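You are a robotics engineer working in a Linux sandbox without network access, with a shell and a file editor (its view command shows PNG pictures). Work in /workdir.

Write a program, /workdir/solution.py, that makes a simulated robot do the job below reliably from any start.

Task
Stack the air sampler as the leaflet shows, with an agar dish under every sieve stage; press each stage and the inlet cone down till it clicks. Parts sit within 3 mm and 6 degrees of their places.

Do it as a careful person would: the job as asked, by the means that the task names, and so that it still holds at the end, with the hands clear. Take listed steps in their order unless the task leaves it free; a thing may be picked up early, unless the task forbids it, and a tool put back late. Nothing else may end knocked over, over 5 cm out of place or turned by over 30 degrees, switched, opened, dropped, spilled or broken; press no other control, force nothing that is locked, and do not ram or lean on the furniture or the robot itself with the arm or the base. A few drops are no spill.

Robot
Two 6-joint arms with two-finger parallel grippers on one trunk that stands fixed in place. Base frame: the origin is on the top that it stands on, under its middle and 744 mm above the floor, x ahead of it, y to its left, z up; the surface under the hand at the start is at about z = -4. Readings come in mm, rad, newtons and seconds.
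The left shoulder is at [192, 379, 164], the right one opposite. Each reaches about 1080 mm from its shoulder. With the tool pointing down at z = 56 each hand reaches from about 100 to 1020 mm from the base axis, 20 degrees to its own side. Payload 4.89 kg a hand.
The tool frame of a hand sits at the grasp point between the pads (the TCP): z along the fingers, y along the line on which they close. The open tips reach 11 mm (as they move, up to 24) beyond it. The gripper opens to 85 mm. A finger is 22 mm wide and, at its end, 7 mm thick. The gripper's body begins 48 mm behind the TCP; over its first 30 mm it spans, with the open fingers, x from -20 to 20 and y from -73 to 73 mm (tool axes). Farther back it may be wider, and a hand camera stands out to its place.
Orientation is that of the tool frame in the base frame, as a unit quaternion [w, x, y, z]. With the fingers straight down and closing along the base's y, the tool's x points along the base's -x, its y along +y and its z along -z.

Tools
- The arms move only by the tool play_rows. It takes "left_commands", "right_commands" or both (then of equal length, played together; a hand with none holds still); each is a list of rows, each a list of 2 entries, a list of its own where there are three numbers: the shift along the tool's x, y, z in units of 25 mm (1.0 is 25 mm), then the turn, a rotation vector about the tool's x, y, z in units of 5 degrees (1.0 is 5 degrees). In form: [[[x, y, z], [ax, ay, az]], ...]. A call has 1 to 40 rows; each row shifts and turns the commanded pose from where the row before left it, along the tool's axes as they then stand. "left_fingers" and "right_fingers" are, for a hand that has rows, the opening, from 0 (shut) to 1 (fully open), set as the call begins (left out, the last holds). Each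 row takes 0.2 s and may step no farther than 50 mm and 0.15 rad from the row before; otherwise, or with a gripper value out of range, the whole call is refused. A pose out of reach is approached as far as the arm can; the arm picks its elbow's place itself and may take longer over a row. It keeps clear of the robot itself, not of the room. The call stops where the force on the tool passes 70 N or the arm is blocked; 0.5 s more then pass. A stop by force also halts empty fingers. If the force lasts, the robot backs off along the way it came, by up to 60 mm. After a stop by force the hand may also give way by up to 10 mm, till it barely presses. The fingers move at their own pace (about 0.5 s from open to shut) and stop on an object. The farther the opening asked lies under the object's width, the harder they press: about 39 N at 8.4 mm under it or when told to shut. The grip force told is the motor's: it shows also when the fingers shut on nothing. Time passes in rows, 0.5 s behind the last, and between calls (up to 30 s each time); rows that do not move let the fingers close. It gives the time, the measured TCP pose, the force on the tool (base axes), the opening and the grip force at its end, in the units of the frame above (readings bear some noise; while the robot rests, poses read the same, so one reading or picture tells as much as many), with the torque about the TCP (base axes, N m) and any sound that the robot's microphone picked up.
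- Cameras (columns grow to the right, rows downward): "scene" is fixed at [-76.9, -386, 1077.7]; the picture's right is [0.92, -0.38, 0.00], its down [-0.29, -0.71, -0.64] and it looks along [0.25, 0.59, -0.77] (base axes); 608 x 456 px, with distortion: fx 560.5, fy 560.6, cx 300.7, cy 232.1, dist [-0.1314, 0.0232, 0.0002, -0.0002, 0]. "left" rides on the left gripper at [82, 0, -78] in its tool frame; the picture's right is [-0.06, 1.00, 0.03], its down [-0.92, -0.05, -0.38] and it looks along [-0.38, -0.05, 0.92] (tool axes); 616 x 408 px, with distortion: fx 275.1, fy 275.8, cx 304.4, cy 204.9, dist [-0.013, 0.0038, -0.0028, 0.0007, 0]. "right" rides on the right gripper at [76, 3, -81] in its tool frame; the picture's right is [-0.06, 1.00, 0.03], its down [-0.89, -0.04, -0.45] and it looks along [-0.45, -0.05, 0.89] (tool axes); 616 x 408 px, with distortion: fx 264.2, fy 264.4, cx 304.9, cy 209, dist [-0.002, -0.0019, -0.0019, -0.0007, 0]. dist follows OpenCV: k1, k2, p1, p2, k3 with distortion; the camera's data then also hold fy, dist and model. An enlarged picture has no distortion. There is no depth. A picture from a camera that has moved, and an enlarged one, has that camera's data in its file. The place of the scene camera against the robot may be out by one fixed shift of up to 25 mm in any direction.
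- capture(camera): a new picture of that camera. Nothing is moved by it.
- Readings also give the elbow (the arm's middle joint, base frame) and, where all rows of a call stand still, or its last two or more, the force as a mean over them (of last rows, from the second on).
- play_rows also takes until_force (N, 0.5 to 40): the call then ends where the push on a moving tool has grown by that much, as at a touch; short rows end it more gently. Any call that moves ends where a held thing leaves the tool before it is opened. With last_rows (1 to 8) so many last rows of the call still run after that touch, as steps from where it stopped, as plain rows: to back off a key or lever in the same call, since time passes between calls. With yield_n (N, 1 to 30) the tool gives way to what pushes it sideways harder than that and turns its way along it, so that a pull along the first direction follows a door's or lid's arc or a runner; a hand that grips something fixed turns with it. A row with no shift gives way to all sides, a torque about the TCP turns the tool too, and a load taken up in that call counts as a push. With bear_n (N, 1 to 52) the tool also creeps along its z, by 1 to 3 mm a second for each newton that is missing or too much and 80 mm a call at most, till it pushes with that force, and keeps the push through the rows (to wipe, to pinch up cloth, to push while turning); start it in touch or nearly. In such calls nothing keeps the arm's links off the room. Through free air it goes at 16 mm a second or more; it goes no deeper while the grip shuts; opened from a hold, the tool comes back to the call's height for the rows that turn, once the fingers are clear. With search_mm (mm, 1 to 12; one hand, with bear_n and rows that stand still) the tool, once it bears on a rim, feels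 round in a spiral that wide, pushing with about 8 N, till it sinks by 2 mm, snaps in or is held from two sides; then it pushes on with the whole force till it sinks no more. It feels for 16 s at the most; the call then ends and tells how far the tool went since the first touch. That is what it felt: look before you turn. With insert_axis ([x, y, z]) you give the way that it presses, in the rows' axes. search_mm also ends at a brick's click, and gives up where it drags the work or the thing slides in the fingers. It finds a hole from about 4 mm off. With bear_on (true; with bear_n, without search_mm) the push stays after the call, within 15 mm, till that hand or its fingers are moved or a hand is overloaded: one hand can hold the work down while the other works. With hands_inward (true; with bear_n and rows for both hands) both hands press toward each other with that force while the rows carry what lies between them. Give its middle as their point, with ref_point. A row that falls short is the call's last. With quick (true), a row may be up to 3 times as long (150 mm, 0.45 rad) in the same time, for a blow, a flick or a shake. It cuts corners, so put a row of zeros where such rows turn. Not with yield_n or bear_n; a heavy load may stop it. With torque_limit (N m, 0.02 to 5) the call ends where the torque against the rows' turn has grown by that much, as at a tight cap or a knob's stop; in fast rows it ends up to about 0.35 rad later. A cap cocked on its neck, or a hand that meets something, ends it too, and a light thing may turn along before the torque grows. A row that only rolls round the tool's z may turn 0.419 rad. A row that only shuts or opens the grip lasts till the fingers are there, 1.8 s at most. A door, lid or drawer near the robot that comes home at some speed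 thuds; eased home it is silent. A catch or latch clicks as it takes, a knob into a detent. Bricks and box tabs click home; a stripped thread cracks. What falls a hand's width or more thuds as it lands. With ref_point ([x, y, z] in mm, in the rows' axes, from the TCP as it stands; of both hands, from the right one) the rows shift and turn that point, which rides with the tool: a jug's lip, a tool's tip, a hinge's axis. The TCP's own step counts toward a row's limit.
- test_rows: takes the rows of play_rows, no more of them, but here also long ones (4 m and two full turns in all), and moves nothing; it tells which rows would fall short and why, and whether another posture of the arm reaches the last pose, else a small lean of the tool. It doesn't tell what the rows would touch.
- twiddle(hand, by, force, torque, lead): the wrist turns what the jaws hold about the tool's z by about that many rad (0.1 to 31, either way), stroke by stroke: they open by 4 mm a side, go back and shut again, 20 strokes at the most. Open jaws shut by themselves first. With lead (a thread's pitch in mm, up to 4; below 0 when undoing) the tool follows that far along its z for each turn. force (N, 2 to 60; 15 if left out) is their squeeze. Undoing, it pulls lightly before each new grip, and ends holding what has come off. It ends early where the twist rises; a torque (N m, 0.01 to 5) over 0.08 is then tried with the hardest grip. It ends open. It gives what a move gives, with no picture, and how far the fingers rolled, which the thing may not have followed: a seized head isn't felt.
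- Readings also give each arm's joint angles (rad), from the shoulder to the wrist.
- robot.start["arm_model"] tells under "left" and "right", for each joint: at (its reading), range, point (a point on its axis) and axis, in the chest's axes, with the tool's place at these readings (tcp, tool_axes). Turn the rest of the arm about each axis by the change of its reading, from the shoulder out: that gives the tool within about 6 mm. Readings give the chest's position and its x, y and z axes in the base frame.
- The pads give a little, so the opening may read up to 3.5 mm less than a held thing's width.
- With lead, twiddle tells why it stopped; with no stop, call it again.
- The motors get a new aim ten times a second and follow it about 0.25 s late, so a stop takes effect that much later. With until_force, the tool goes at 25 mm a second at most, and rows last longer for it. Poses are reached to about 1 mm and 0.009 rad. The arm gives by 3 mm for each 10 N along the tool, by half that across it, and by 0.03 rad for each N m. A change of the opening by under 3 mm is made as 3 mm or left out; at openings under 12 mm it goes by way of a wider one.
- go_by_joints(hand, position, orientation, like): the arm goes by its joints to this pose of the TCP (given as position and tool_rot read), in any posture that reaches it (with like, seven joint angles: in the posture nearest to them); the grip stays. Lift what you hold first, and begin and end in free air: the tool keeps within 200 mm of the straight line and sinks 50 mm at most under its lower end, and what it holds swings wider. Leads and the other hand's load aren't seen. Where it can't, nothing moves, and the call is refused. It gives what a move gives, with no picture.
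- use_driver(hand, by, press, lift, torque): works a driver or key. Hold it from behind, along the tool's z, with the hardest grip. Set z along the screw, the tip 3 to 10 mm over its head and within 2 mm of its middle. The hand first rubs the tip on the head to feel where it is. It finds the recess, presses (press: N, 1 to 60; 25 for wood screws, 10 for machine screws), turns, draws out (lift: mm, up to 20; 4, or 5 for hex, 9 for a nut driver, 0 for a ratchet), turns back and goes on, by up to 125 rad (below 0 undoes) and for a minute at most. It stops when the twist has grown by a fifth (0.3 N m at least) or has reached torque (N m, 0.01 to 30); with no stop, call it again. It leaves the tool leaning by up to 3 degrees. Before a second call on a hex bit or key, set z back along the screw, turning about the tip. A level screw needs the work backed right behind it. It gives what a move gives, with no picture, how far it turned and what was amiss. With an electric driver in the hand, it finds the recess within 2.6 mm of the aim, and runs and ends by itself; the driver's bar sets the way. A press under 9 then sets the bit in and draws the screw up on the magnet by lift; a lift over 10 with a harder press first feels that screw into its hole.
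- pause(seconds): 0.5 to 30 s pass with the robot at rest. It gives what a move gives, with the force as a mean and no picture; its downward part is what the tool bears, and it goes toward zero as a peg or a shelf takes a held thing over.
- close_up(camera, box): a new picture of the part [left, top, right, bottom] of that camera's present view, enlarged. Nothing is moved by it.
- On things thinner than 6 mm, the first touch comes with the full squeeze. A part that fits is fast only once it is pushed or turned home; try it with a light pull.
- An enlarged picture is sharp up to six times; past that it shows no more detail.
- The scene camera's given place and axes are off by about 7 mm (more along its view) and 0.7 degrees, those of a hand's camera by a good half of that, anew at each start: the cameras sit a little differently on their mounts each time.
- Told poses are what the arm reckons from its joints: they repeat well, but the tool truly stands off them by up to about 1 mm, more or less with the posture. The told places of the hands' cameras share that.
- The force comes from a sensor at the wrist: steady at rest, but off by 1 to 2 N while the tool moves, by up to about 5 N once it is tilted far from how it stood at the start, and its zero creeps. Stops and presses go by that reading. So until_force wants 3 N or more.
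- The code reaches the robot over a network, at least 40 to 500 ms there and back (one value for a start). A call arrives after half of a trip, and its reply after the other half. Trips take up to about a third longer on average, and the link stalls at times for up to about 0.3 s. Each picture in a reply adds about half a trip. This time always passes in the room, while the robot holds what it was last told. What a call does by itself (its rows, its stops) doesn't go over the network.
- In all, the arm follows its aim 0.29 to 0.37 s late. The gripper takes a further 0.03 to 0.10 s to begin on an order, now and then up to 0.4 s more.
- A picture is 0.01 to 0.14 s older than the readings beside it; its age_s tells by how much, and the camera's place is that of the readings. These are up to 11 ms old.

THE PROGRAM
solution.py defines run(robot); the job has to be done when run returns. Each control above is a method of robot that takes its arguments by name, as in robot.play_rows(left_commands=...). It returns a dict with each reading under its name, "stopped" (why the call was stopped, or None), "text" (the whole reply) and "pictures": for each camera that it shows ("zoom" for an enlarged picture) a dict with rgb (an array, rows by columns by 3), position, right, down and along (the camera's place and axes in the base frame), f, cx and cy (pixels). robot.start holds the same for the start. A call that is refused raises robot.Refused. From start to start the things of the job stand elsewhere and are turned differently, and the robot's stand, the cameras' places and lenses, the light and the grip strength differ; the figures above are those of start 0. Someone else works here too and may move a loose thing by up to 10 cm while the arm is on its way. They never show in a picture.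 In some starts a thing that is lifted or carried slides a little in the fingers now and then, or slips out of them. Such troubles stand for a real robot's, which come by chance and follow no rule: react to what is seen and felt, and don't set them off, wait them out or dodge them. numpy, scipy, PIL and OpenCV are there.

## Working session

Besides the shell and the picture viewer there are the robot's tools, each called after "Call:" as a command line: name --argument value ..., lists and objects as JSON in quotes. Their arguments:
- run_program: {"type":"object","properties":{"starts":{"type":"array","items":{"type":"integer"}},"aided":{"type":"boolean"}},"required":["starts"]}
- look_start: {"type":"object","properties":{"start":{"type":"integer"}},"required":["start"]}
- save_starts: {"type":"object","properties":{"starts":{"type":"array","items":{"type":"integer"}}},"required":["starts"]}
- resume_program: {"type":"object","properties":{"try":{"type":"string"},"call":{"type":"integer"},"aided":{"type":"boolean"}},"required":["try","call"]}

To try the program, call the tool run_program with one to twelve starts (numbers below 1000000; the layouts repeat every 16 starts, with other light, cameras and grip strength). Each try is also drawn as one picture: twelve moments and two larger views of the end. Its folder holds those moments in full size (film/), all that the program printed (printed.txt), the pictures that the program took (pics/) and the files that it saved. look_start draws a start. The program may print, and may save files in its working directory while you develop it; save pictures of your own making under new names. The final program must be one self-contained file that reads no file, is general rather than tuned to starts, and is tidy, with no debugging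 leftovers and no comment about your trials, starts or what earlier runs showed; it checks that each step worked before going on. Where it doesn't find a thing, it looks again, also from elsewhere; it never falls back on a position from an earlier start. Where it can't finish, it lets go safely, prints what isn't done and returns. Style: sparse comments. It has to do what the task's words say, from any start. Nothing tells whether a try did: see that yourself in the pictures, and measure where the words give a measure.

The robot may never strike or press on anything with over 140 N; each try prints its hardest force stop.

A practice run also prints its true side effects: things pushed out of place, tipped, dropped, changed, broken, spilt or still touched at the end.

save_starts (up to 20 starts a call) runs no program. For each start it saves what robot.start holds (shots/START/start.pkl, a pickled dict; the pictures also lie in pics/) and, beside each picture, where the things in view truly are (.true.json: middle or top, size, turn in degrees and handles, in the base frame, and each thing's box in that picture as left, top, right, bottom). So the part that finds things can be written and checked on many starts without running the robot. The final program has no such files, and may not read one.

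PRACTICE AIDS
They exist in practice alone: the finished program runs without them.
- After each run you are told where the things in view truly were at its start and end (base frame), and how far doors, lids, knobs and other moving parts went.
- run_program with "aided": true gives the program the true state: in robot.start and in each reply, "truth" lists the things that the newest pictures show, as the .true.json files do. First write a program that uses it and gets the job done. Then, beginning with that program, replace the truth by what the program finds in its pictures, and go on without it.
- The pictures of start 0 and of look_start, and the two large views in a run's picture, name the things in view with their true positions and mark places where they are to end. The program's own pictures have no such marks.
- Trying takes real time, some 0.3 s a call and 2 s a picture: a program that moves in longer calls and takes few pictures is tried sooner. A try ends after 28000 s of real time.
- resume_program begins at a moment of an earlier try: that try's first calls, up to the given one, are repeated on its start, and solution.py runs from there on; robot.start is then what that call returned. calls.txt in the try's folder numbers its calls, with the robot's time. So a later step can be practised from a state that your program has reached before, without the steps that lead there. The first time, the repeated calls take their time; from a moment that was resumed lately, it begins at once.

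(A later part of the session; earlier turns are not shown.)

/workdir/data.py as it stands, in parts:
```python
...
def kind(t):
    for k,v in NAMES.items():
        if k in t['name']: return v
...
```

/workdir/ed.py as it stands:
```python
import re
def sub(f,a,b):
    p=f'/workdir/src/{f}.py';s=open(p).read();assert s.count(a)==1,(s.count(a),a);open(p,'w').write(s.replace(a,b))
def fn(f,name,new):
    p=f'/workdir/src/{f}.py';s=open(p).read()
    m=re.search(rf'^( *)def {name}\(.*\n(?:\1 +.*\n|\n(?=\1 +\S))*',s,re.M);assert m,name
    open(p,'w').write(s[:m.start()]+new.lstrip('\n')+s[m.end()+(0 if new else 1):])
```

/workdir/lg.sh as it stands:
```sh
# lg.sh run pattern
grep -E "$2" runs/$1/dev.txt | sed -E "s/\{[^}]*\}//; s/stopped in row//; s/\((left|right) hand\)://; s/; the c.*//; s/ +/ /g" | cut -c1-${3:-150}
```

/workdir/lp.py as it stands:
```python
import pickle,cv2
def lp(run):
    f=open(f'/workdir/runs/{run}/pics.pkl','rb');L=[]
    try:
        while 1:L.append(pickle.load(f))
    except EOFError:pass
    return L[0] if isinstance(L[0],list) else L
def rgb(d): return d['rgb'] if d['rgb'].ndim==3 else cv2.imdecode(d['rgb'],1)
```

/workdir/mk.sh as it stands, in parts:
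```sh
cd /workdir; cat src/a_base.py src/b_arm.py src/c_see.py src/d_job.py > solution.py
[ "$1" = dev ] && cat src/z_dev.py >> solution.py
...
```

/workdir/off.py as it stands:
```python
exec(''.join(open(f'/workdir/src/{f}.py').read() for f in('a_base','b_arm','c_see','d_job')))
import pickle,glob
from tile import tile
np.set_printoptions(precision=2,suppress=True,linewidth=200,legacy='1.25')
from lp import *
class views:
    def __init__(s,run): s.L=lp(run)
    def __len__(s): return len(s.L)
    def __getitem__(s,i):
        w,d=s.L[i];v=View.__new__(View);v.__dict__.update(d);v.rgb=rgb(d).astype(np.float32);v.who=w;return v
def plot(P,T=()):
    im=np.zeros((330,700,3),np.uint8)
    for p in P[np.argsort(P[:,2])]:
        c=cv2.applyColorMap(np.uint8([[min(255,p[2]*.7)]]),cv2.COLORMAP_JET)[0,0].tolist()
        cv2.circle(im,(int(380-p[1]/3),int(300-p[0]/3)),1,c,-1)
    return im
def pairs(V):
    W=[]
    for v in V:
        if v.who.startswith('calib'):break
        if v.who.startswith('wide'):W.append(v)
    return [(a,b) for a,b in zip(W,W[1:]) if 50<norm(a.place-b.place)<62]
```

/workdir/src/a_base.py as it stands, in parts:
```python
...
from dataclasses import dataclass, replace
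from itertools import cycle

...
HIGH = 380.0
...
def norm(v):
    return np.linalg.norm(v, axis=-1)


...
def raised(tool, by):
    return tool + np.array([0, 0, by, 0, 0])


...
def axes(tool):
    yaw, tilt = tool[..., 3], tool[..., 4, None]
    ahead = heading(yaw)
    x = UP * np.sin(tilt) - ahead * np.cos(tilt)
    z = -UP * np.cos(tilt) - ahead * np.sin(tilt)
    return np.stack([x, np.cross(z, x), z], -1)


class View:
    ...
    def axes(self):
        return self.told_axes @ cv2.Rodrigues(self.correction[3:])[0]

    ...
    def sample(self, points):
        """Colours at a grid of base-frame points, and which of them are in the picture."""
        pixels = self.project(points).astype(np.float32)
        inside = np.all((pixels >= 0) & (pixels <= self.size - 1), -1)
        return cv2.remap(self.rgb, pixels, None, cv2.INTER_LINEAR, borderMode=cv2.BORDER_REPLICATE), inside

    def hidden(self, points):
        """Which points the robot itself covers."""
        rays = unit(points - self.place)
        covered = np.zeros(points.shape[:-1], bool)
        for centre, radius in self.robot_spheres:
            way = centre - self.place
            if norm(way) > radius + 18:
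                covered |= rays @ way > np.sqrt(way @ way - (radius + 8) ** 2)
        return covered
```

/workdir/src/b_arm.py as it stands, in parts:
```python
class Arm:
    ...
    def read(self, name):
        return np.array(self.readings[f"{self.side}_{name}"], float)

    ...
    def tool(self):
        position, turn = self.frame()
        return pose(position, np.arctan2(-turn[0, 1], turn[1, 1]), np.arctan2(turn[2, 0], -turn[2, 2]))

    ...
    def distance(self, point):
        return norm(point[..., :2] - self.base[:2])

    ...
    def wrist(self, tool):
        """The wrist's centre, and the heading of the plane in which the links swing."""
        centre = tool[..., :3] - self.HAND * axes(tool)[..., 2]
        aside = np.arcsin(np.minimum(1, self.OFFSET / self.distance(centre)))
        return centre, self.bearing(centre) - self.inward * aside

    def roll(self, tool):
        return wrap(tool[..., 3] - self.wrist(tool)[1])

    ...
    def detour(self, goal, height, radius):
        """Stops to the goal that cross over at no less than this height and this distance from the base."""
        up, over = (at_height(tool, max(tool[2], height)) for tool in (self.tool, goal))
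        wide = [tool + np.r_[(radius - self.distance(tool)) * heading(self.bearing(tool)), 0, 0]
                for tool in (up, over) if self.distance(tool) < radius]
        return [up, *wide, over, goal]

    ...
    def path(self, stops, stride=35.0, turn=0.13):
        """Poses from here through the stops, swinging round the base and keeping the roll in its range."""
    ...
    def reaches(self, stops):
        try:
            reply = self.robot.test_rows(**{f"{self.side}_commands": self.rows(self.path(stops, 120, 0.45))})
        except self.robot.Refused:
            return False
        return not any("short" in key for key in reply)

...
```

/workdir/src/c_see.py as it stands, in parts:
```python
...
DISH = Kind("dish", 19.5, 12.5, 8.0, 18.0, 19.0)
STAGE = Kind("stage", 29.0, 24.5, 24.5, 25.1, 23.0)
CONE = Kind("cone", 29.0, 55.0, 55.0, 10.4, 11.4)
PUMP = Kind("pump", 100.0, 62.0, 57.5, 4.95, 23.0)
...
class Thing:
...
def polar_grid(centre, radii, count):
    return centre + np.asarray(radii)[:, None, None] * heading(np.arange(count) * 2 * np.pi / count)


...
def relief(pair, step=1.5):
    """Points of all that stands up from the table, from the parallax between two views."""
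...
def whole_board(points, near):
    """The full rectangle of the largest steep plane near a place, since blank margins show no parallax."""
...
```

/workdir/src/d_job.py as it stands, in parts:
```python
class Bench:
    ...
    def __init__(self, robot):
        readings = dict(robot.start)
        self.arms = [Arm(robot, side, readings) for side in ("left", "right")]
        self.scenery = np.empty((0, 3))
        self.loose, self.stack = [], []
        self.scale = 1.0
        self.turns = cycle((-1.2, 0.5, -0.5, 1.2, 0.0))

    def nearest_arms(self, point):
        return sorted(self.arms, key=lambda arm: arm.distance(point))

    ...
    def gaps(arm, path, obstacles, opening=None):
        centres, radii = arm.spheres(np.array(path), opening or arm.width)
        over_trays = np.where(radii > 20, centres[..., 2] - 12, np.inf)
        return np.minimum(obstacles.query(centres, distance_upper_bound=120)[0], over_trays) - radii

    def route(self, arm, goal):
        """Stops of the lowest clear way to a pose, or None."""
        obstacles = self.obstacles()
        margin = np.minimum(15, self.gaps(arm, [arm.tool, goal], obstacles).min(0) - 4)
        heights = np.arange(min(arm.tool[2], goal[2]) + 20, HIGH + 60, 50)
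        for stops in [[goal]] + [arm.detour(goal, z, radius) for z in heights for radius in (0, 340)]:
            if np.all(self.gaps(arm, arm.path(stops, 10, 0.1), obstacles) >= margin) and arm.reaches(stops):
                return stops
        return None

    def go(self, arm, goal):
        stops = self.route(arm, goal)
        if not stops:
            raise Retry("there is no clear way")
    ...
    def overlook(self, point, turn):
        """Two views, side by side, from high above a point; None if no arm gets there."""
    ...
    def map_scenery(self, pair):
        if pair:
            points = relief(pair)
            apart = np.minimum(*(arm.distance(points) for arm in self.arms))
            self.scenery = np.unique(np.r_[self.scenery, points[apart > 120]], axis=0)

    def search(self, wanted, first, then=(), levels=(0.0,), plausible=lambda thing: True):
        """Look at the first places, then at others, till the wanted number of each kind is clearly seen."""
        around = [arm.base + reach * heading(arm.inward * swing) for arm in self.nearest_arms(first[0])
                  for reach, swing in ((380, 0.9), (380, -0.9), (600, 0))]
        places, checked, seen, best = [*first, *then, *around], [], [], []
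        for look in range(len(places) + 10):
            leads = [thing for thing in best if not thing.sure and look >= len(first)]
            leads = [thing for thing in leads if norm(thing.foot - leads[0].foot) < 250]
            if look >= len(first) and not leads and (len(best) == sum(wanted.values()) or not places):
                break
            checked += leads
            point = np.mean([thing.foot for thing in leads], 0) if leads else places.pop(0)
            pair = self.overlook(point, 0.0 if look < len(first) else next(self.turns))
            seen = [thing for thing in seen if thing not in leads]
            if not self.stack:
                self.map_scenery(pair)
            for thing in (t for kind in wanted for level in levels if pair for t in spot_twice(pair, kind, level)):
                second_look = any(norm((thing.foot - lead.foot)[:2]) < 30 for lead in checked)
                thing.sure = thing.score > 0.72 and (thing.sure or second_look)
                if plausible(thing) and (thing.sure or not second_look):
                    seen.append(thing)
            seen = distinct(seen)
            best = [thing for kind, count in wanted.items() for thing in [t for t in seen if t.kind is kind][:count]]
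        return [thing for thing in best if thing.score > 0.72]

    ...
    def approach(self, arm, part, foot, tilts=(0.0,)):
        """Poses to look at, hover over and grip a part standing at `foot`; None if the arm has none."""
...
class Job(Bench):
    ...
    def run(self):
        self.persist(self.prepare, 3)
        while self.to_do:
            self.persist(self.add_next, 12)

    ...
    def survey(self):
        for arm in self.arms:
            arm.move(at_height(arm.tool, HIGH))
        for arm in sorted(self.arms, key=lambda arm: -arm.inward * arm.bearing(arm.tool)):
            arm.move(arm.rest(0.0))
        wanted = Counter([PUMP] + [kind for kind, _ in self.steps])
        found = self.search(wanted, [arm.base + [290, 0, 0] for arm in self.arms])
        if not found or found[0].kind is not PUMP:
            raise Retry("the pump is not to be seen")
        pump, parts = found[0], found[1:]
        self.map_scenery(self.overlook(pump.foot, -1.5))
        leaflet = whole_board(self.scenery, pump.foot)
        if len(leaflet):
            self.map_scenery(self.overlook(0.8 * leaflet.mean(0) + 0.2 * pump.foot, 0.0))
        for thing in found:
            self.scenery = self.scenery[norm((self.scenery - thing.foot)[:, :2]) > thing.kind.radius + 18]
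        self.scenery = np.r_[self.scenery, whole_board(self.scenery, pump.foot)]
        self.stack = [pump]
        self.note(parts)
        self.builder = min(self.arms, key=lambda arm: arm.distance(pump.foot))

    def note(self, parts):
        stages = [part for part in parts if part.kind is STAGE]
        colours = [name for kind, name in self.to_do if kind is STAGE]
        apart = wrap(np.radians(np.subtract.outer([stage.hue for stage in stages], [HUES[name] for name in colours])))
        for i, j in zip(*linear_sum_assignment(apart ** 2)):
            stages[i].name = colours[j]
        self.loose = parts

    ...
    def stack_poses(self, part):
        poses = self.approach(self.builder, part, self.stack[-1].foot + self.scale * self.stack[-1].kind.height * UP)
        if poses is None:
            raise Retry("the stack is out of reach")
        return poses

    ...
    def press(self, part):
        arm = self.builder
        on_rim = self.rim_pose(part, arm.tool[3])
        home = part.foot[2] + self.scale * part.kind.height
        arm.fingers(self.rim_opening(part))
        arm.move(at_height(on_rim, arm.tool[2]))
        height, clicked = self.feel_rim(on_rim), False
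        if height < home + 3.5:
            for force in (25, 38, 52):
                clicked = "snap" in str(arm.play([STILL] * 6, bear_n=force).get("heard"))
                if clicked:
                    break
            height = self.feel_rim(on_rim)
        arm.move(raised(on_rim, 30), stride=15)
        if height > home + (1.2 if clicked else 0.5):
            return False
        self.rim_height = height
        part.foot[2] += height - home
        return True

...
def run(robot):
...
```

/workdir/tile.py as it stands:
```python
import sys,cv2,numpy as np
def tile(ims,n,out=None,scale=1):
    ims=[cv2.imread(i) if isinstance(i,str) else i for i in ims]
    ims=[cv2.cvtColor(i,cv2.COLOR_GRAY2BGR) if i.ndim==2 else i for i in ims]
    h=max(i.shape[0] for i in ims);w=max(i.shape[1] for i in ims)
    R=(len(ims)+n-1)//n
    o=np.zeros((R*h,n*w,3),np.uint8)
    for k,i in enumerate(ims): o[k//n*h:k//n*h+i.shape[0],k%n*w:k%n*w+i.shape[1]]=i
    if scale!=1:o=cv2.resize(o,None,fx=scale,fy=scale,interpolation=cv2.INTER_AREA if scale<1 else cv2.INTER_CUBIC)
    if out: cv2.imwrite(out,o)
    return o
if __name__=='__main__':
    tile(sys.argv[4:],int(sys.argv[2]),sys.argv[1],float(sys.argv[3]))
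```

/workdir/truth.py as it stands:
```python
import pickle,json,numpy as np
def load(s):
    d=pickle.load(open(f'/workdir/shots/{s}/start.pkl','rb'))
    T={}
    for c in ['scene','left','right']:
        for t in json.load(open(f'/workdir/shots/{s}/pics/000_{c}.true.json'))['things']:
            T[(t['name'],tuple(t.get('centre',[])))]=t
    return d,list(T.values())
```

Call:
run_program --starts '[1,3,4,5,8,10,11,13]'

```text
start 1: the program ran to its end; ended at 666 s after 473 calls; force stops 0; side effects: none; picture: runs/017_start1/film.png
truly, at the start (base frame, mm): small agar dish middle [237.0, 140.0, 10.0], turned 151.0 degrees; small agar dish middle [238.0, 41.0, 10.0], turned -85.0 degrees; small agar dish middle [297.0, 162.0, 10.0], turned -134.0 degrees; small agar dish middle [308.0, 30.0, 10.0], turned -59.0 degrees; small agar dish middle [364.0, 165.0, 10.0], turned -112.0 degrees; small agar dish middle [360.0, 48.0, 10.0], turned -149.0 degrees; purple sieve stage middle [451.0, 681.0, 16.0], turned 176.0 degrees; blue sieve stage middle [289.0, 786.0, 16.0], turned 89.0 degrees; green sieve stage middle [359.0, 665.0, 16.0], turned 174.0 degrees; yellow sieve stage middle [372.0, 777.0, 16.0], turned 95.0 degrees; orange sieve stage middle [445.0, 779.0, 16.0], turned 9.0 degrees; red sieve stage middle [231.0, 665.0, 16.0], turned -16.0 degrees; inlet cone middle [430.0, 113.0, 32.0], turned -115.0 degrees; blue plug middle [545.0, -108.0, 7.0], turned 178.0 degrees; yellow plug middle [578.0, -109.0, 7.0], turned 178.0 degrees; agar tray middle [331.0, 102.0, 7.0], turned -85.0 degrees
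truly, at the end (base frame, mm): small agar dish middle [383.0, 417.0, 125.0], turned -29.0 degrees; small agar dish middle [383.0, 417.0, 64.0], turned -112.0 degrees; small agar dish middle [383.0, 417.0, 165.0], turned -90.0 degrees; purple sieve stage middle [383.0, 417.0, 70.0], turned 161.0 degrees; blue sieve stage middle [383.0, 417.0, 90.0], turned 74.0 degrees; green sieve stage middle [383.0, 417.0, 111.0], turned 144.0 degrees; yellow sieve stage middle [383.0, 417.0, 131.0], turned 95.0 degrees; orange sieve stage middle [383.0, 417.0, 151.0], turned 10.0 degrees; red sieve stage middle [383.0, 417.0, 171.0], turned -77.0 degrees; inlet cone middle [383.0, 417.0, 207.0], turned -55.0 degrees; air sampler pump middle [383.0, 417.0, 31.0], turned -84.0 degrees; sampler leaflet middle [642.0, 367.0, 133.0], turned -89.0 degrees
The sampler is stacked.

start 3: the program ran to its end; ended at 707 s after 497 calls; force stops 0; side effects: none; picture: runs/017_start3/film.png
truly, at the start (base frame, mm): small agar dish middle [145.0, 177.0, 3.0], turned 102.0 degrees; small agar dish middle [154.0, 65.0, 3.0], turned -54.0 degrees; small agar dish middle [232.0, 173.0, 3.0], turned 144.0 degrees; small agar dish middle [244.0, 106.0, 3.0], turned 34.0 degrees; small agar dish middle [315.0, 197.0, 3.0], turned 22.0 degrees; small agar dish middle [335.0, 79.0, 3.0], turned 159.0 degrees; purple sieve stage middle [234.0, 716.0, 9.0], turned 110.0 degrees; blue sieve stage middle [233.0, 832.0, 9.0], turned -151.0 degrees; green sieve stage middle [124.0, 801.0, 9.0], turned -14.0 degrees; yellow sieve stage middle [92.0, 692.0, 9.0], turned 131.0 degrees; orange sieve stage middle [341.0, 714.0, 9.0], turned -77.0 degrees; red sieve stage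 middle [328.0, 875.0, 9.0], turned 2.0 degrees; inlet cone middle [388.0, 177.0, 25.0], turned -69.0 degrees; agar tray middle [271.0, 149.0, 0.0], turned -83.0 degrees; blue plug middle [534.0, 2.0, 0.0], turned -173.0 degrees; teal t-shirt middle [404.0, 1119.0, 43.0], its own corners (two of the hem, then the upper outer ends) [[253.0, 1056.0, 41.0], [242.0, 1147.0, 42.0], [338.0, 1212.0, 42.0], [361.0, 1013.0, 42.0]], the middle of its top edge [222.0, 1098.0, 34.0], 28% lying open
truly, at the end (base frame, mm): purple sieve stage middle [308.0, 489.0, 64.0], turned 65.0 degrees; blue sieve stage middle [308.0, 489.0, 84.0], turned 164.0 degrees; green sieve stage middle [308.0, 489.0, 104.0], turned -75.0 degrees; yellow sieve stage middle [308.0, 489.0, 125.0], turned 56.0 degrees; orange sieve stage middle [308.0, 489.0, 145.0], turned -91.0 degrees; red sieve stage middle [308.0, 489.0, 165.0], turned -43.0 degrees; inlet cone middle [308.0, 489.0, 201.0], turned -10.0 degrees; air sampler pump middle [308.0, 489.0, 25.0], turned -84.0 degrees; sampler leaflet middle [574.0, 531.0, 127.0], turned -84.0 degrees
The sampler is stacked.

start 4: the program ran to its end; ended at 701 s after 585 calls; force stops 0; side effects: none; picture: runs/017_start4/film.png
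truly, at the start (base frame, mm): small agar dish middle [178.0, 210.0, 8.0], turned 43.0 degrees; small agar dish middle [182.0, 108.0, 8.0], turned -150.0 degrees; small agar dish middle [233.0, 213.0, 8.0], turned -134.0 degrees; small agar dish middle [248.0, 119.0, 8.0], turned 5.0 degrees; small agar dish middle [332.0, 214.0, 8.0], turned 102.0 degrees; small agar dish middle [335.0, 113.0, 8.0], turned -126.0 degrees; purple sieve stage middle [188.0, 675.0, 14.0], turned -23.0 degrees; blue sieve stage middle [326.0, 802.0, 14.0], turned -54.0 degrees; green sieve stage middle [212.0, 800.0, 14.0], turned 128.0 degrees; yellow sieve stage middle [322.0, 689.0, 14.0], turned -140.0 degrees; orange sieve stage middle [524.0, 749.0, 10.0], turned -100.0 degrees; red sieve stage middle [391.0, 673.0, 14.0], turned 7.0 degrees; inlet cone middle [396.0, 137.0, 28.0], turned -82.0 degrees; blue plug middle [498.0, -72.0, 6.0], turned 179.0 degrees; yellow plug middle [531.0, -73.0, 6.0], turned 179.0 degrees; red plug middle [571.0, -74.0, 6.0], turned 179.0 degrees
truly, at the end (base frame, mm): small agar dish middle [335.0, 445.0, 155.0], turned 105.0 degrees; purple sieve stage middle [334.0, 445.0, 65.0], turned -84.0 degrees; blue sieve stage middle [334.0, 445.0, 84.0], turned -98.0 degrees; green sieve stage middle [334.0, 445.0, 103.0], turned 68.0 degrees; yellow sieve stage middle [334.0, 445.0, 122.0], turned -125.0 degrees; orange sieve stage middle [334.0, 445.0, 141.0], turned -115.0 degrees; red sieve stage middle [334.0, 445.0, 160.0], turned -23.0 degrees; inlet cone middle [334.0, 445.0, 194.0], turned -22.0 degrees; air sampler pump middle [334.0, 445.0, 28.0], turned -76.0 degrees; sampler leaflet middle [600.0, 322.0, 124.0], turned -88.0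 degrees; fermenter controller middle [455.0, -490.0, 67.0], turned 97.0 degrees; blue plug middle [484.0, -672.0, 6.0], turned 179.0 degrees
The sampler is stacked.

start 5: the program ran to its end; ended at 962 s after 736 calls; force stops 0; side effects: none; picture: runs/017_start5/film.png
truly, at the start (base frame, mm): small agar dish middle [211.0, 143.0, 8.0], turned 161.0 degrees; small agar dish middle [249.0, 40.0, 8.0], turned -53.0 degrees; small agar dish middle [331.0, 147.0, 8.0], turned 98.0 degrees; small agar dish middle [332.0, 55.0, 8.0], turned -102.0 degrees; small agar dish middle [393.0, 140.0, 8.0], turned 23.0 degrees; small agar dish middle [414.0, 67.0, 8.0], turned -56.0 degrees; purple sieve stage middle [198.0, 775.0, 14.0], turned -123.0 degrees; blue sieve stage middle [289.0, 677.0, 14.0], turned 128.0 degrees; green sieve stage middle [219.0, 700.0, 14.0], turned 174.0 degrees; yellow sieve stage middle [281.0, 790.0, 14.0], turned 139.0 degrees; orange sieve stage middle [545.0, 717.0, 10.0], turned 131.0 degrees; red sieve stage middle [422.0, 702.0, 14.0], turned -50.0 degrees; inlet cone middle [472.0, 98.0, 30.0], turned 67.0 degrees; agar tray middle [348.0, 102.0, 5.0], turned -85.0 degrees; air sampler pump middle [355.0, 443.0, 29.0], turned -98.0 degrees; sampler leaflet middle [616.0, 434.0, 132.0], turned -88.0 degrees
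truly, at the end (base frame, mm): purple sieve stage middle [356.0, 443.0, 69.0], turned 117.0 degrees; blue sieve stage middle [356.0, 443.0, 89.0], turned 143.0 degrees; green sieve stage middle [356.0, 443.0, 110.0], turned 114.0 degrees; yellow sieve stage middle [356.0, 443.0, 130.0], turned 94.0 degrees; orange sieve stage middle [356.0, 443.0, 150.0], turned 103.0 degrees; red sieve stage middle [356.0, 443.0, 171.0], turned -80.0 degrees; inlet cone middle [356.0, 443.0, 207.0], turned 127.0 degrees; air sampler pump middle [356.0, 443.0, 29.0], turned -98.0 degrees; sampler leaflet middle [616.0, 434.0, 132.0], turned -88.0 degrees
Trouble: the dish is not where it was.
Trouble: there is no clear way.
Trouble: there is no clear way.
Trouble: there is no clear way.
Trouble: there is no clear way.
Trouble: there is no clear way.
Trouble: there is no clear way.
Trouble: there is no clear way.
Trouble: there is no clear way.
The sampler is stacked.

start 8: the program ran to its end; ended at 664 s after 518 calls; force stops 0; side effects: none; picture: runs/017_start8/film.png
truly, at the start (base frame, mm): small agar dish middle [191.0, 181.0, 6.0], turned 44.0 degrees; small agar dish middle [175.0, 67.0, 6.0], turned -155.0 degrees; small agar dish middle [259.0, 128.0, 6.0], turned 175.0 degrees; small agar dish middle [241.0, 37.0, 6.0], turned 31.0 degrees; small agar dish middle [339.0, 121.0, 6.0], turned -59.0 degrees; small agar dish middle [321.0, 22.0, 6.0], turned -112.0 degrees; purple sieve stage middle [253.0, 782.0, 12.0], turned 83.0 degrees; blue sieve stage middle [204.0, 693.0, 12.0], turned 120.0 degrees; green sieve stage middle [293.0, 671.0, 12.0], turned 180.0 degrees; yellow sieve stage middle [397.0, 629.0, 12.0], turned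 -59.0 degrees; orange sieve stage middle [546.0, 733.0, 8.0], turned 156.0 degrees; red sieve stage middle [333.0, 744.0, 12.0], turned 118.0 degrees; inlet cone middle [397.0, 77.0, 27.0], turned 82.0 degrees; teal t-shirt middle [568.0, 990.0, 46.0], its own corners (two of the hem, then the upper outer ends) [[407.0, 959.0, 44.0], [415.0, 1051.0, 45.0], [522.0, 1095.0, 45.0], [504.0, 895.0, 45.0]], the middle of its top edge [386.0, 1006.0, 37.0], 28% lying open; folded teal t-shirt middle [554.0, 988.0, 26.0], turned 86.0 degrees; sieve tray middle [328.0, 705.0, 4.0], turned -102.0 degrees
truly, at the end (base frame, mm): small agar dish middle [330.0, 388.0, 154.0], turned 90.0 degrees; purple sieve stage middle [330.0, 387.0, 64.0], turned 8.0 degrees; blue sieve stage middle [330.0, 387.0, 83.0], turned 61.0 degrees; green sieve stage middle [330.0, 387.0, 102.0], turned 134.0 degrees; yellow sieve stage middle [330.0, 387.0, 121.0], turned -73.0 degrees; orange sieve stage middle [330.0, 387.0, 140.0], turned 141.0 degrees; red sieve stage middle [330.0, 387.0, 159.0], turned 73.0 degrees; inlet cone middle [330.0, 387.0, 193.0], turned 142.0 degrees; fermenter controller middle [336.0, -511.0, 63.0], turned 86.0 degrees; air sampler pump middle [330.0, 387.0, 26.0], turned -120.0 degrees; blue plug middle [416.0, -728.0, 4.0], turned 175.0 degrees; yellow plug middle [449.0, -731.0, 4.0], turned 175.0 degrees; sampler leaflet middle [603.0, 397.0, 123.0], turned -90.0 degrees; red plug middle [479.0, -734.0, 4.0], turned 175.0 degrees; white plug middle [512.0, -737.0, 4.0], turned 175.0 degrees; green plug middle [545.0, -740.0, 4.0], turned 175.0 degrees
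Trouble: no dish is to be seen.
The sampler is stacked.

start 10: the program ran to its end; ended at 392 s after 389 calls; force stops 0; side effects: none; picture: runs/017_start10/film.png
truly, at the start (base frame, mm): small agar dish middle [213.0, 96.0, 10.0], turned -110.0 degrees; small agar dish middle [194.0, 0.0, 10.0], turned 157.0 degrees; small agar dish middle [282.0, 118.0, 10.0], turned 2.0 degrees; small agar dish middle [295.0, -4.0, 10.0], turned -20.0 degrees; small agar dish middle [383.0, 114.0, 10.0], turned 61.0 degrees; small agar dish middle [352.0, -11.0, 10.0], turned -110.0 degrees; purple sieve stage middle [299.0, 674.0, 16.0], turned 137.0 degrees; blue sieve stage middle [401.0, 652.0, 16.0], turned -5.0 degrees; green sieve stage middle [645.0, 720.0, 12.0], turned -44.0 degrees; yellow sieve stage middle [310.0, 772.0, 16.0], turned 135.0 degrees; orange sieve stage middle [516.0, 704.0, 16.0], turned -72.0 degrees; red sieve stage middle [402.0, 747.0, 16.0], turned 36.0 degrees; inlet cone middle [409.0, 51.0, 31.0], turned 29.0 degrees; sieve tray middle [391.0, 705.0, 7.0], turned -100.0 degrees; agar tray middle [313.0, 63.0, 7.0], turned -90.0 degrees; teal t-shirt middle [630.0, 985.0, 49.0], its own corners (two of the hem, then the upper outer ends) [[468.0, 959.0, 47.0], [479.0, 1050.0, 48.0], [587.0, 1091.0, 49.0], [563.0, 891.0, 48.0]], the middle of its top edge [448.0, 1006.0, 41.0], 28% lying open
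truly, at the end (base frame, mm): small agar dish middle [373.0, 389.0, 101.0], turned -127.0 degrees; small agar dish middle [295.0, -4.0, 10.0], turned -20.0 degrees; small agar dish middle [444.0, 117.0, 10.0], turned 62.0 degrees; small agar dish middle [352.0, -11.0, 10.0], turned -110.0 degrees; purple sieve stage middle [373.0, 389.0, 68.0], turned 76.0 degrees; blue sieve stage middle [373.0, 389.0, 88.0], turned -50.0 degrees; green sieve stage middle [645.0, 720.0, 12.0], turned -44.0 degrees; yellow sieve stage middle [310.0, 772.0, 16.0], turned 135.0 degrees; orange sieve stage middle [516.0, 704.0, 16.0], turned -72.0 degrees; red sieve stage middle [402.0, 747.0, 16.0], turned 36.0 degrees; inlet cone middle [409.0, 51.0, 31.0], turned 29.0 degrees; sampler leaflet middle [660.0, 413.0, 129.0], turned -99.0 degrees; fermenter controller middle [383.0, -530.0, 66.0], turned 54.0 degrees; blue plug middle [426.0, -728.0, 7.0], turned 173.0 degrees; yellow plug middle [457.0, -732.0, 7.0], turned 173.0 degrees; sieve tray middle [391.0, 705.0, 7.0], turned -100.0 degrees
Trouble: there is no clear way.
Trouble: there is no clear way.
Trouble: there is no clear way.
Trouble: there is no clear way.
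Trouble: there is no clear way.
Trouble: there is no clear way.
Trouble: there is no clear way.
Trouble: there is no clear way.
Trouble: there is no clear way.
Trouble: there is no clear way.
Trouble: there is no clear way.
Trouble: there is no clear way.
Stopped, as a step keeps failing. Not stacked: green, dish, yellow, dish, orange, dish, red, cone.

start 11: the program ran to its end; ended at 674 s after 625 calls; force stops 0; side effects: none; picture: runs/017_start11/film.png
truly, at the start (base frame, mm): small agar dish middle [206.0, 169.0, 6.0], turned -56.0 degrees; small agar dish middle [195.0, 82.0, 6.0], turned 75.0 degrees; small agar dish middle [290.0, 168.0, 6.0], turned -83.0 degrees; small agar dish middle [263.0, 56.0, 6.0], turned -13.0 degrees; small agar dish middle [351.0, 140.0, 6.0], turned -91.0 degrees; small agar dish middle [356.0, 45.0, 6.0], turned 101.0 degrees; purple sieve stage middle [268.0, 660.0, 12.0], turned 17.0 degrees; blue sieve stage middle [236.0, 778.0, 12.0], turned 26.0 degrees; green sieve stage middle [481.0, 682.0, 9.0], turned 132.0 degrees; yellow sieve stage middle [160.0, 741.0, 12.0], turned 159.0 degrees; orange sieve stage middle [130.0, 667.0, 12.0], turned -17.0 degrees; red sieve stage middle [349.0, 752.0, 12.0], turned -109.0 degrees; inlet cone middle [417.0, 118.0, 28.0], turned 100.0 degrees; teal t-shirt middle [451.0, 1050.0, 46.0], its own corners (two of the hem, then the upper outer ends) [[298.0, 992.0, 44.0], [290.0, 1084.0, 45.0], [388.0, 1145.0, 45.0], [404.0, 945.0, 45.0]], the middle of its top edge [268.0, 1035.0, 37.0], 28% lying open; blue plug middle [541.0, -71.0, 4.0], turned -175.0 degrees; yellow plug middle [574.0, -69.0, 4.0], turned -175.0 degrees
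truly, at the end (base frame, mm): purple sieve stage middle [333.0, 434.0, 67.0], turned -28.0 degrees; blue sieve stage middle [333.0, 434.0, 87.0], turned -4.0 degrees; green sieve stage middle [333.0, 434.0, 107.0], turned 87.0 degrees; yellow sieve stage middle [333.0, 434.0, 127.0], turned 100.0 degrees; orange sieve stage middle [333.0, 434.0, 147.0], turned -93.0 degrees; red sieve stage middle [333.0, 434.0, 167.0], turned -138.0 degrees; inlet cone middle [333.0, 434.0, 202.0], turned 147.0 degrees; air sampler pump middle [333.0, 434.0, 28.0], turned -70.0 degrees; sampler leaflet middle [597.0, 407.0, 129.0], turned -85.0 degrees
Trouble: there is no clear way.
Trouble: the cone is not where it was.
The sampler is stacked.

start 13: the program ran to its end; ended at 725 s after 471 calls; force stops 0; side effects: none; picture: runs/017_start13/film.png
truly, at the start (base frame, mm): small agar dish middle [243.0, 168.0, 2.0], turned 84.0 degrees; small agar dish middle [222.0, 94.0, 2.0], turned 74.0 degrees; small agar dish middle [307.0, 174.0, 2.0], turned 81.0 degrees; small agar dish middle [296.0, 48.0, 2.0], turned -10.0 degrees; small agar dish middle [358.0, 196.0, 2.0], turned -7.0 degrees; small agar dish middle [367.0, 53.0, 2.0], turned -67.0 degrees; purple sieve stage middle [195.0, 707.0, 8.0], turned 176.0 degrees; blue sieve stage middle [288.0, 671.0, 8.0], turned -11.0 degrees; green sieve stage middle [437.0, 763.0, 8.0], turned 55.0 degrees; yellow sieve stage middle [311.0, 785.0, 8.0], turned 18.0 degrees; orange sieve stage middle [382.0, 624.0, 8.0], turned 154.0 degrees; red sieve stage middle [230.0, 798.0, 8.0], turned 178.0 degrees; inlet cone middle [424.0, 124.0, 22.0], turned -66.0 degrees; blue plug middle [518.0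, -85.0, 0.0], turned 179.0 degrees; yellow plug middle [551.0, -86.0, 0.0], turned 179.0 degrees; red plug middle [584.0, -86.0, 0.0], turned 179.0 degrees
truly, at the end (base frame, mm): purple sieve stage middle [363.0, 427.0, 58.0], turned 113.0 degrees; blue sieve stage middle [363.0, 427.0, 77.0], turned -55.0 degrees; green sieve stage middle [363.0, 427.0, 95.0], turned 25.0 degrees; yellow sieve stage middle [363.0, 427.0, 114.0], turned 18.0 degrees; orange sieve stage middle [363.0, 427.0, 133.0], turned 138.0 degrees; red sieve stage middle [363.0, 427.0, 152.0], turned 114.0 degrees; inlet cone middle [363.0, 427.0, 185.0], turned -6.0 degrees; air sampler pump middle [363.0, 427.0, 22.0], turned -116.0 degrees; sampler leaflet middle [615.0, 496.0, 116.0], turned -92.0 degrees; fermenter controller middle [459.0, -514.0, 64.0], turned 103.0 degrees
The sampler is stacked.
```

```bash
cd /workdir && for s in 1 3 4 5 8 10 11 13; do echo == $s $(sh lg.sh 017_start$s "BOARD"|tail -1) $(sh lg.sh 017_start$s "REAL") $(sh lg.sh 017_start$s "RIM" | awk '{printf "%s ",$4}');  sh lg.sh 017_start$s "ROUND" | sed 's/.*\] \[//;s/\]//' | awk '{printf "%.1f ",sqrt($1*$1+$2*$2)}'; echo lowers $(sh lg.sh 017_start$s "feel<lower" | wc -l) bears $(sh lg.sh 017_start$s "[lr] put_on" | wc -l); done; sh lg.sh 017_start10 . | grep -B4 -A1 -m1 "no clear";  sh lg.sh 017_start10 "APPR.*green" | head -4;  sh lg.sh 017_start5 . | grep -B3 -A1 -m1 "no clear"; sh lg.sh 017_start5 "APPR.*orange" | sed -n 7,9p;  sh lg.sh 017_start11 . | grep -B3 -A1 -m1 "no clear"; sh lg.sh 017_start8 "spot.*dish|SEARCH" 200 | head -8
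```

```text
== 1 BOARD (array([625.88, 365.29, 152.79]), 282.0, 442.0) REAL 721.7361624240875 2.31 0.77 -0.13 0.67 -0.43 0.77 -0.43 1.17 -0.13 0.87 -0.23 1.12 -0.08 1.02 -0.18
0.8 0.8 0.8 0.8 0.4 0.4 0.4 0.4 0.1 0.2 0.4 0.5 lowers 13 bears 0
== 3 BOARD (array([567.99, 531.94, 148.77]), 273.0, 463.0) REAL 758.8496263027191 0.41 1.58 0.38 1.38 0.18 1.48 0.48 1.42 0.02 1.48 0.48 1.02 0.02 1.79 0.99
0.9 0.7 0.8 0.8 0.6 0.6 0.3 0.3 0.7 0.7 0.8 0.8 lowers 13 bears 0
== 4 BOARD (array([591.44, 320.04, 143.34]), 263.0, 431.0) REAL 737.8598034381866 -0.96 1.41 0.31 1.41 0.11 1.44 0.34 1.64 0.04 1.71 0.41 1.37 0.57 1.93 0.33
0.2 0.2 0.7 0.7 0.8 0.9 0.8 0.7 0.3 0.2 0.2 0.2 lowers 13 bears 0
== 5 BOARD (array([605.42, 434.83, 158.87]), 292.0, 463.0) REAL 984.5538828372955 -6.3 1.17 -0.23 1.37 0.17 1.36 -0.04 1.36 -0.14 1.31 -0.09 1.26 -0.04 1.29 -0.01
0.8 0.9 0.9 0.6 0.3 0.3 0.8 0.7 0.7 0.7 0.4 0.3 lowers 13 bears 0
== 8 BOARD (array([589.37, 395.06, 148.2 ]), 272.0, 440.0) REAL 732.642657995224 -5.39 1.32 0.22 1.52 0.32 1.38 -0.32 1.72 0.32 1.62 0.42 1.18 0.18 1.74 0.44
0.4 0.8 1.0 0.9 0.5 0.5 0.3 0.3 0.2 0.2 0.9 0.9 lowers 13 bears 0
== 10 BOARD (array([650.06, 411.35, 153.21]), 281.0, 446.0) REAL 434.18497371673584 -4.66 1.64 0.74 1.58 0.48
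0.5 0.6 0.9 0.9 0.8 lowers 5 bears 0
== 11 BOARD (array([583.81, 405.8 , 153.77]), 284.0, 456.0) REAL 752.1391084194183 -3.88 1.14 0.04 1.38 0.18 1.08 -0.02 1.18 -0.22 1.38 0.28 1.0 0.0 1.66 0.26
0.8 0.8 0.4 0.4 0.2 0.2 0.7 0.7 0.9 0.9 0.7 0.7 lowers 15 bears 1
== 13 BOARD (array([611.73, 494.56, 137.86]), 253.0, 422.0) REAL 751.262312412262 -2.62 0.83 -0.37 0.94 0.04 0.98 -0.32 1.08 0.08 1.05 -0.25 1.18 0.08 0.94 -0.26
0.7 0.7 0.2 0.2 0.8 0.9 0.7 0.7 0.8 0.7 0.8 0.8 lowers 13 bears 2
MEAS dish [372.94 388.81 95.04]
ROUND [373.49 388.2 99.28] [-0.55 0.6 ]
APPR left green [648.43 715.37 30.93 0.52 0. ]
 269 l fingers<pick 2 [450.2 401. 164.4 0.26 0.12] F [-0.4 0. 0.3] w 69.6 0.2 
!! pick there is no clear way
 270 l move<let_go 4 [449.9 400.9 209.7 0.26 0.12] F [0.1 0.2 0.2] w 69.6 0.1 
APPR left green [648.43 715.37 30.93 0.52 0. ]
APPR left green [642.43 717.74 30.93 0.52 0. ]
APPR left green [642.2 717.38 30.93 0.52 0. ]
APPR left green [477.66 605.01 26.93 0.79 0. ]
 469 l move<pick 3 [544.4 717.4 57.5 1.04 0. ] F [ 0. 0.5 -0.2] w 58.8 40.0 
HOLD [ 0.26 -0. 24.12]
APPR left orange [355.93 442.47 175.47 0.52 0. ]
!! find_seat there is no clear way
 470 l move<go<set_down 1 [545.7 717.5 58.5 1.04 0. ] F [ 0. 0.3 -0.1] w 58.8 40.1 
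APPR left orange [545.27 718.47 26.94 1.05 0. ]
APPR left orange [464.44 558.73 22.94 1.57 0. ]
APPR left orange [545.17 718.76 26.94 1.05 0. ]
ROUND [333.4 433.92 98.97] [-0.09 -0.18]
APPR left green [477.69 680.87 25.02 1.31 0. ]
 293 l fingers<pick 2 [391.4 472. 163.2 0.52 0.15] F [ 0. 0.3 -0.3] w 73.1 0.0 
!! pick there is no clear way
 295 l move<let_go 4 [390.4 472.6 208.6 0.52 0.15] F [ 0.5 0.4 -0.8] w 73.1 0.1 
 spot 2 dish [(315, 16, 0.93), (234, 31, 0.94), (166, 61, 0.93), (334, 117, 0.95), (253, 124, 0.94), (184, 178, 0.95)]
 spot 4 dish [(317, 26, 0.89), (236, 41, 0.9)]
 spot 6 dish [(318, 22, 0.97), (238, 36, 0.97), (171, 67, 0.96), (337, 121, 0.97), (256, 128, 0.86)]
 spot 8 dish []
 spot 10 dish [(318, 22, 0.97), (238, 37, 0.97), (170, 68, 0.97), (336, 122, 0.98), (256, 129, 0.97)]
 spot 12 dish []
 spot 14 dish []
 spot 16 dish [(315, 19, 0.84), (334, 123, 0.94), (254, 130, 0.94)]
```

```bash
cd /workdir && cat >> off.py <<'E'
import re
def job(run):
    from truth import load
    s=int(run.split('start')[1]);d=load(s if s<32 else s%16)[0]
    class R:
        start=d
        def capture(s,camera):return d
    j=Job(R());V=views(run);W=[]
    for i in range(len(V)):
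        if V.L[i][0].startswith('calib'):break
        if V.L[i][0].startswith('wide'):W.append(V[i])
    j.clouds=[]
    for a,b in zip(W,W[1:]):
        if 50<norm(a.place-b.place)<62: j.map_scenery((a,b));j.clouds.append(relief((a,b)))
    K={k.name:k for k in(DISH,STAGE,CONE,PUMP)}
    F=[Thing(K[n],np.array([x,y,0.])) for n,x,y,_,_ in eval(re.search('SEARCH (.*)',open(f'/workdir/runs/{run}/dev.txt').read())[1])]
    for t in F: j.scenery=j.scenery[norm((j.scenery-t.foot)[:,:2])>t.kind.radius+18]
    j.raw=j.scenery;j.board=whole_board(j.scenery,F[0].foot);j.scenery=np.r_[j.scenery,j.board];j.stack=F[:1];j.loose=F[1:]
    return j
def top(P,c,half=350):
    im=np.zeros((half,half,3),np.uint8)
    for p in P[np.argsort(P[:,2])]:
        cv2.circle(im,(int((half-p[1]+c[1])/2),int((half-p[0]+c[0])/2)),1,cv2.applyColorMap(np.uint8([[min(255,max(0,p[2])*.8)]]),cv2.COLORMAP_JET)[0,0].tolist(),-1)
    return im
E
python3 - <<'E'
from off import *
ims=[]
for s in(10,5,11):
    j=job(f'017_start{s}');c=j.stack[0].foot+[100,100,0];im=top(j.raw,c)
    for t in j.loose: cv2.circle(im,(int((350-t.foot[1]+c[1])/2),int((350-t.foot[0]+c[0])/2)),int(t.kind.radius/2),(255,255,255))
    B=j.board[[0,27,-1,-28]];cv2.polylines(im,[np.int32(np.c_[350-B[:,1]+c[1],350-B[:,0]+c[0]]/2)],True,(255,255,255))
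    ims.append(im)
tile(ims,3,'v/a.png')
E
```

```text
(no output)
```

View /workdir/v/a.png

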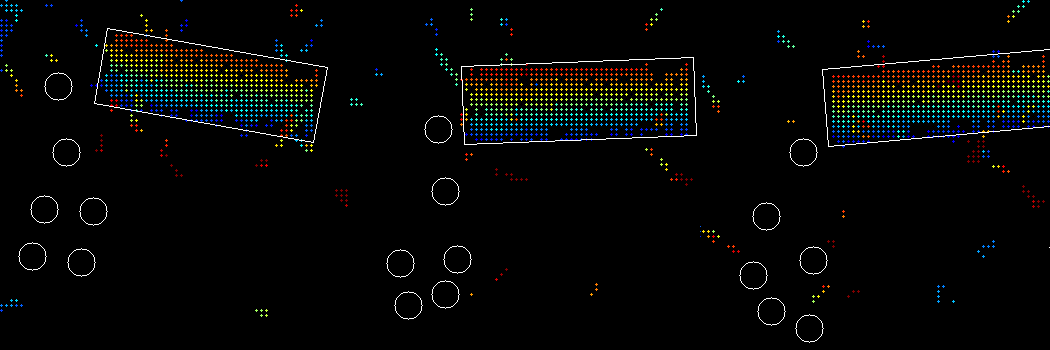

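```bash
cd /workdir && cat > t_cl.py <<'E'
from off import *
D={}
for r in sorted(glob.glob('runs/01[67]*')):
    r=r[5:];j=job(r);D[r]=(j.clouds,j.board,[(t.kind.name,t.foot) for t in j.stack+j.loose])
pickle.dump(D,open('v/clouds.pkl','wb'))
E
python3 t_cl.py; python3 - <<'E'
from off import *
D=pickle.load(open('v/clouds.pkl','rb'))
for r,(C,B,T) in D.items():
    P=np.concatenate(C);src=np.concatenate([np.full(len(c),i) for i,c in enumerate(C)])
    k=(norm(P[:,:2]-[49,379])>120)&(norm(P[:,:2]-[49,-379])>120)&(cKDTree(B).query(P)[0]>20);P=P[k];src=src[k]
    F=np.array([t[1] for t in T]);free=(cKDTree(F[:,:2]).query(P[:,:2])[0]<130)&(P[:,2]>100)
    mass=cKDTree(P).query_ball_point(P,40,return_length=True)
    sup=sum(cKDTree(P[src==i]).query(P)[0]<15 for i in set(src))
    print(r,len(C),len(P),free.sum(),'mass',np.percentile(mass[free],[50,90,100]) if free.any() else 0,'sup2',(sup[free]>1).sum(),'other mass',np.percentile(mass[~free],[25,50]),(sup[~free]>1).mean().round(2))
E
```

```text
016_start0 11 3318 120 mass [ 9. 16. 18.] sup2 12 other mass [13. 66.] 0.68
016_start12 5 466 85 mass [ 9.  13.6 15. ] sup2 0 other mass [ 7. 11.] 0.24
016_start14 5 1473 40 mass [ 9.5 14.1 18. ] sup2 0 other mass [11. 32.] 0.52
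016_start15 5 1424 102 mass [ 8. 13. 17.] sup2 0 other mass [11. 24.] 0.45
016_start6 6 1707 73 mass [ 9. 13. 18.] sup2 0 other mass [12. 26.] 0.45
016_start9 4 828 41 mass [ 9. 13. 15.] sup2 0 other mass [10. 19.] 0.22
017_start1 7 1812 86 mass [ 9.  21.5 23. ] sup2 0 other mass [16. 46.] 0.55
017_start10 7 2260 93 mass [11. 16. 20.] sup2 0 other mass [12. 26.] 0.41
017_start11 8 2253 124 mass [ 9. 15. 18.] sup2 0 other mass [12. 35.] 0.48
017_start13 6 1462 51 mass [15. 21. 22.] sup2 0 other mass [10. 26.] 0.4
017_start3 10 2171 126 mass [ 8. 11. 14.] sup2 0 other mass [11. 40.] 0.53
017_start4 8 1914 114 mass [ 7. 11. 12.] sup2 0 other mass [13. 35.] 0.57
017_start5 6 1653 75 mass [ 9. 11. 16.] sup2 3 other mass [12. 23.] 0.4
017_start8 12 2850 137 mass [10.  15.4 21. ] sup2 0 other mass [13. 41.] 0.58
```

```bash
cd /workdir && python3 - <<'E'
from ed import *
fn('d_job','map_scenery','''
    def add_relief(self, pair):
        if pair:
            points = relief(pair)
            self.cloud = np.r_[self.cloud, points[np.minimum(*(arm.distance(points) for arm in self.arms)) > 120]]

    def map_scenery(self, things):
        """Take in the leaflet, and whatever else stands round the pump and its parts."""
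        pump = things[0].foot
        self.add_relief(self.overlook(pump, -1.5))
        leaflet = whole_board(self.cloud, pump)
        if len(leaflet):
            self.add_relief(self.overlook(0.8 * leaflet.mean(0) + 0.2 * pump, 0.0))
            leaflet = whole_board(self.cloud, pump)
        rest = self.cloud[cKDTree(leaflet).query(self.cloud)[0] > 20]
        for thing in things:
            rest = rest[norm((rest - thing.foot)[:, :2]) > thing.kind.radius + 18]
        solid = cKDTree(rest).query_ball_point(rest, 40, return_length=True) >= 30
        self.scenery = np.r_[leaflet, rest[solid]]
''')
sub('d_job','''            if not self.stack:
                self.map_scenery(pair)''','''            if not self.stack:
                self.add_relief(pair)''')
sub('d_job','self.scenery = np.empty((0, 3))','self.cloud = self.scenery = np.empty((0, 3))')
s=open('src/d_job.py').read()
a=s.index('        pump, parts = found[0], found[1:]');b=s.index('    def note(')
s=s[:a]+'''        self.map_scenery(found)
        self.stack = found[:1]
        self.note(found[1:])
        self.builder = self.nearest_arms(found[0].foot)[0]

'''+s[b:]
open('src/d_job.py','w').write(s)
sub('d_job','''            checked += leads
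''','')
sub('d_job','''            seen = [thing for thing in seen if thing not in leads]
''','''            checked += [lead for lead in leads if len(leads) == 1 or all(view.shows(lead.foot) for view in pair or ())]
            seen = [thing for thing in seen if thing not in checked]
''')
sub('a_base','''    def hidden(self''','''    def shows(self, point):
        ring = polar_grid(point, [45], 8)
        return np.all(self.sample(ring)[1] & ~self.hidden(ring))

    def hidden(self''')
fn('d_job','route','''
    def route(self, arm, goal):
        """Stops of the lowest clear way to a pose, or None."""
        obstacles = self.obstacles()
        at_ends = self.gaps(arm, [arm.tool, goal], obstacles).min(0)
        heights = np.arange(min(arm.tool[2], goal[2]) + 20, HIGH + 60, 50)
        ways = [[goal]] + [arm.detour(goal, z, radius) for z in heights for radius in (0, 340)]
        for margin, stops in product((15, 4), ways):
            clear = self.gaps(arm, arm.path(stops, 10, 0.1), obstacles) >= np.minimum(margin, at_ends - 4)
            if clear.all() and arm.reaches(stops):
                return stops
        return None
''')
sub('a_base','import cycle','import cycle, product')
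sub('d_job','(1.2 if clicked else 0.5)','(2.0 if clicked else 0.5)')
s=open('off.py').read()
s=s.replace('j.map_scenery((a,b));j.clouds.append(relief((a,b)))','j.add_relief((a,b))')
a=s.index('    for t in F: j.scenery');b=s.index('    return j')
s=s[:a]+'    j.overlook=lambda *a:None;j.map_scenery(F);j.stack=F[:1];j.loose=F[1:];j.builder=j.nearest_arms(F[0].foot)[0]\n'+s[b:]
s+='''def put(arm,t,w=70):
    arm.readings[arm.side+'_position']=t[:3];arm.readings[arm.side+'_tool_rot']=np.roll(Rotation.from_matrix(axes(t)).as_quat(),1);arm.readings[arm.side+'_gripper_width']=w
'''
open('off.py','w').write(s)
E
cat > t_plan.py <<'E'
from off import *
import sys
Arm.reaches=lambda a,stops: a.distance(a.wrist(a.path(stops))[0]).min()>245
for r in sys.argv[1:]:
    r=r.split('/')[-1];j=job(r);a=j.builder;put(a,a.rest(0));out=[]
    for p in j.loose:
        a.load=None;home=j.stack_poses(p)[0];put(a,home)
        P=j.approach(a,p,p.foot)
        if not P: out.append(f'NOAPP{p.foot[:2]}');continue
        r1=j.route(a,P[0]);g=j.gaps(a,P,j.obstacles(p),2*p.kind.radius+15).min();put(a,raised(P[2],35),2*p.kind.radius);a.load=p;r2=j.route(a,home)
        out.append(f"{g:.0f}:"+'/'.join('NONE' if not x else f'{max(s[2] for s in x):.0f}' for x in(r1,r2)))
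    print(r,*out)
E
python3 t_plan.py runs/01[67]*
```

```text
016_start0 21:127/127 20:65/127 18:65/127 23:65/127 20:65/127 32:65/127 33:74/136 30:74/136 38:74/136 29:194/179 27:74/136 39:104/166
016_start12 33:65/127 32:65/127 NOAPP[ 250. -270.] 35:65/127 22:127/127 40:65/127 31:74/136 24:74/136 33:74/136 26:74/136 24:74/136 26:74/136 NOAPP[ 253. -351.]
016_start14 23:65/127 21:65/127 23:65/127 40:65/127 32:127/127 20:65/133 20:74/136 27:74/136 9:74/136 NOAPP[229. 320.] NOAPP[288. 414.] NOAPP[211. 387.] 25:104/166
016_start15 33:127/127 23:65/127 NOAPP[ 205. -414.] NOAPP[ 201. -511.] 26:65/133 NOAPP[ 269. -396.] 35:74/136 33:74/136 26:74/136 25:74/136 24:74/136 28:74/136 22:104/166
016_start6 26:127/133 19:65/127 20:127/127 46:65/127 32:65/127 NOAPP[139. 186.] 34:74/136 22:74/136 NOAPP[155. 623.] 24:74/136 22:74/136 22:74/136 22:104/166
016_start9 18:127/133 25:65/127 NOAPP[ 283. -426.] NOAPP[ 264. -287.] NOAPP[ 183. -426.] NOAPP[ 206. -308.] 33:74/136 38:74/136 40:74/136 20:74/136 20:74/136 40:74/136 22:104/166
017_start1 25:127/127 25:127/133 19:65/127 23:65/127 29:65/127 23:65/127 20:74/136 42:74/136 30:74/136 35:74/136 26:74/136 26:74/136 35:104/166
017_start10 25:127/127 49:65/127 22:65/133 24:127/127 23:65/127 23:65/127 22:74/136 21:74/136 25:244/179 39:74/136 29:74/136 26:74/136 20:104/166
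017_start11 32:127/127 24:65/133 20:65/127 32:65/127 33:65/127 29:65/127 42:74/136 18:136/136 27:74/136 36:74/136 26:74/136 27:74/136 31:104/166
017_start13 22:127/133 22:127/127 22:65/127 22:65/127 27:65/127 21:65/127 43:74/136 24:74/136 22:74/136 29:74/136 25:74/136 24:74/136 23:104/166
017_start3 26:65/127 22:65/127 26:127/127 36:65/133 40:127/127 33:65/127 25:74/136 32:74/136 37:74/136 34:74/136 39:74/136 30:74/136 44:104/166
017_start4 23:65/127 20:127/133 23:65/127 23:65/127 31:65/127 NOAPP[180. 208.] 45:74/136 36:74/136 34:74/136 22:74/136 51:74/136 22:74/136 22:104/166
017_start5 32:65/127 21:65/127 34:65/127 24:127/133 25:65/127 38:65/127 18:74/136 4:244/NONE 22:74/136 46:74/136 27:74/136 22:74/136 20:166/166
017_start8 21:65/127 32:127/127 25:127/133 33:65/127 34:65/127 26:74/136 24:74/136 23:74/136 26:244/179 23:74/136 37:74/136 29:104/166
```

```bash
cd /workdir && python3 - <<'E'
from off import *
Arm.reaches=lambda a,stops: a.distance(a.wrist(a.path(stops))[0]).min()>245
j=job('017_start5');a=j.builder;put(a,a.rest(0));p=j.loose[7];home=j.stack_poses(p)[0];put(a,home)
P=j.approach(a,p,p.foot);print(p.foot,P);put(a,raised(P[2],35),58);a.load=p
path=a.path(a.detour(home,300,0),10,.1);g=j.gaps(a,path,j.obstacles());i,k=np.unravel_index(g.argmin(),g.shape);print(g.min(),path[i],k,g[0,k])
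print(j.board[[0,27,-1,-28]])
from truth import load
print([t for t in load(5)[1] if 'leaf' in t['name']])
E
```

```text
[549. 717.   0.] (array([585.06, 774.45,  73.81,   1.05,   0.14]), array([549.  , 717.  ,  73.81,   1.05,   0.  ]), array([549.  , 717.  ,  24.31,   1.05,   0.  ]))
2.8845288197409182 [549.   717.    88.2    1.05   0.  ] 18 4.532775078786951Traceback (most recent call last):
  File "<stdin>", line 6, in <module>
AttributeError: 'Job' object has no attribute 'board'
```

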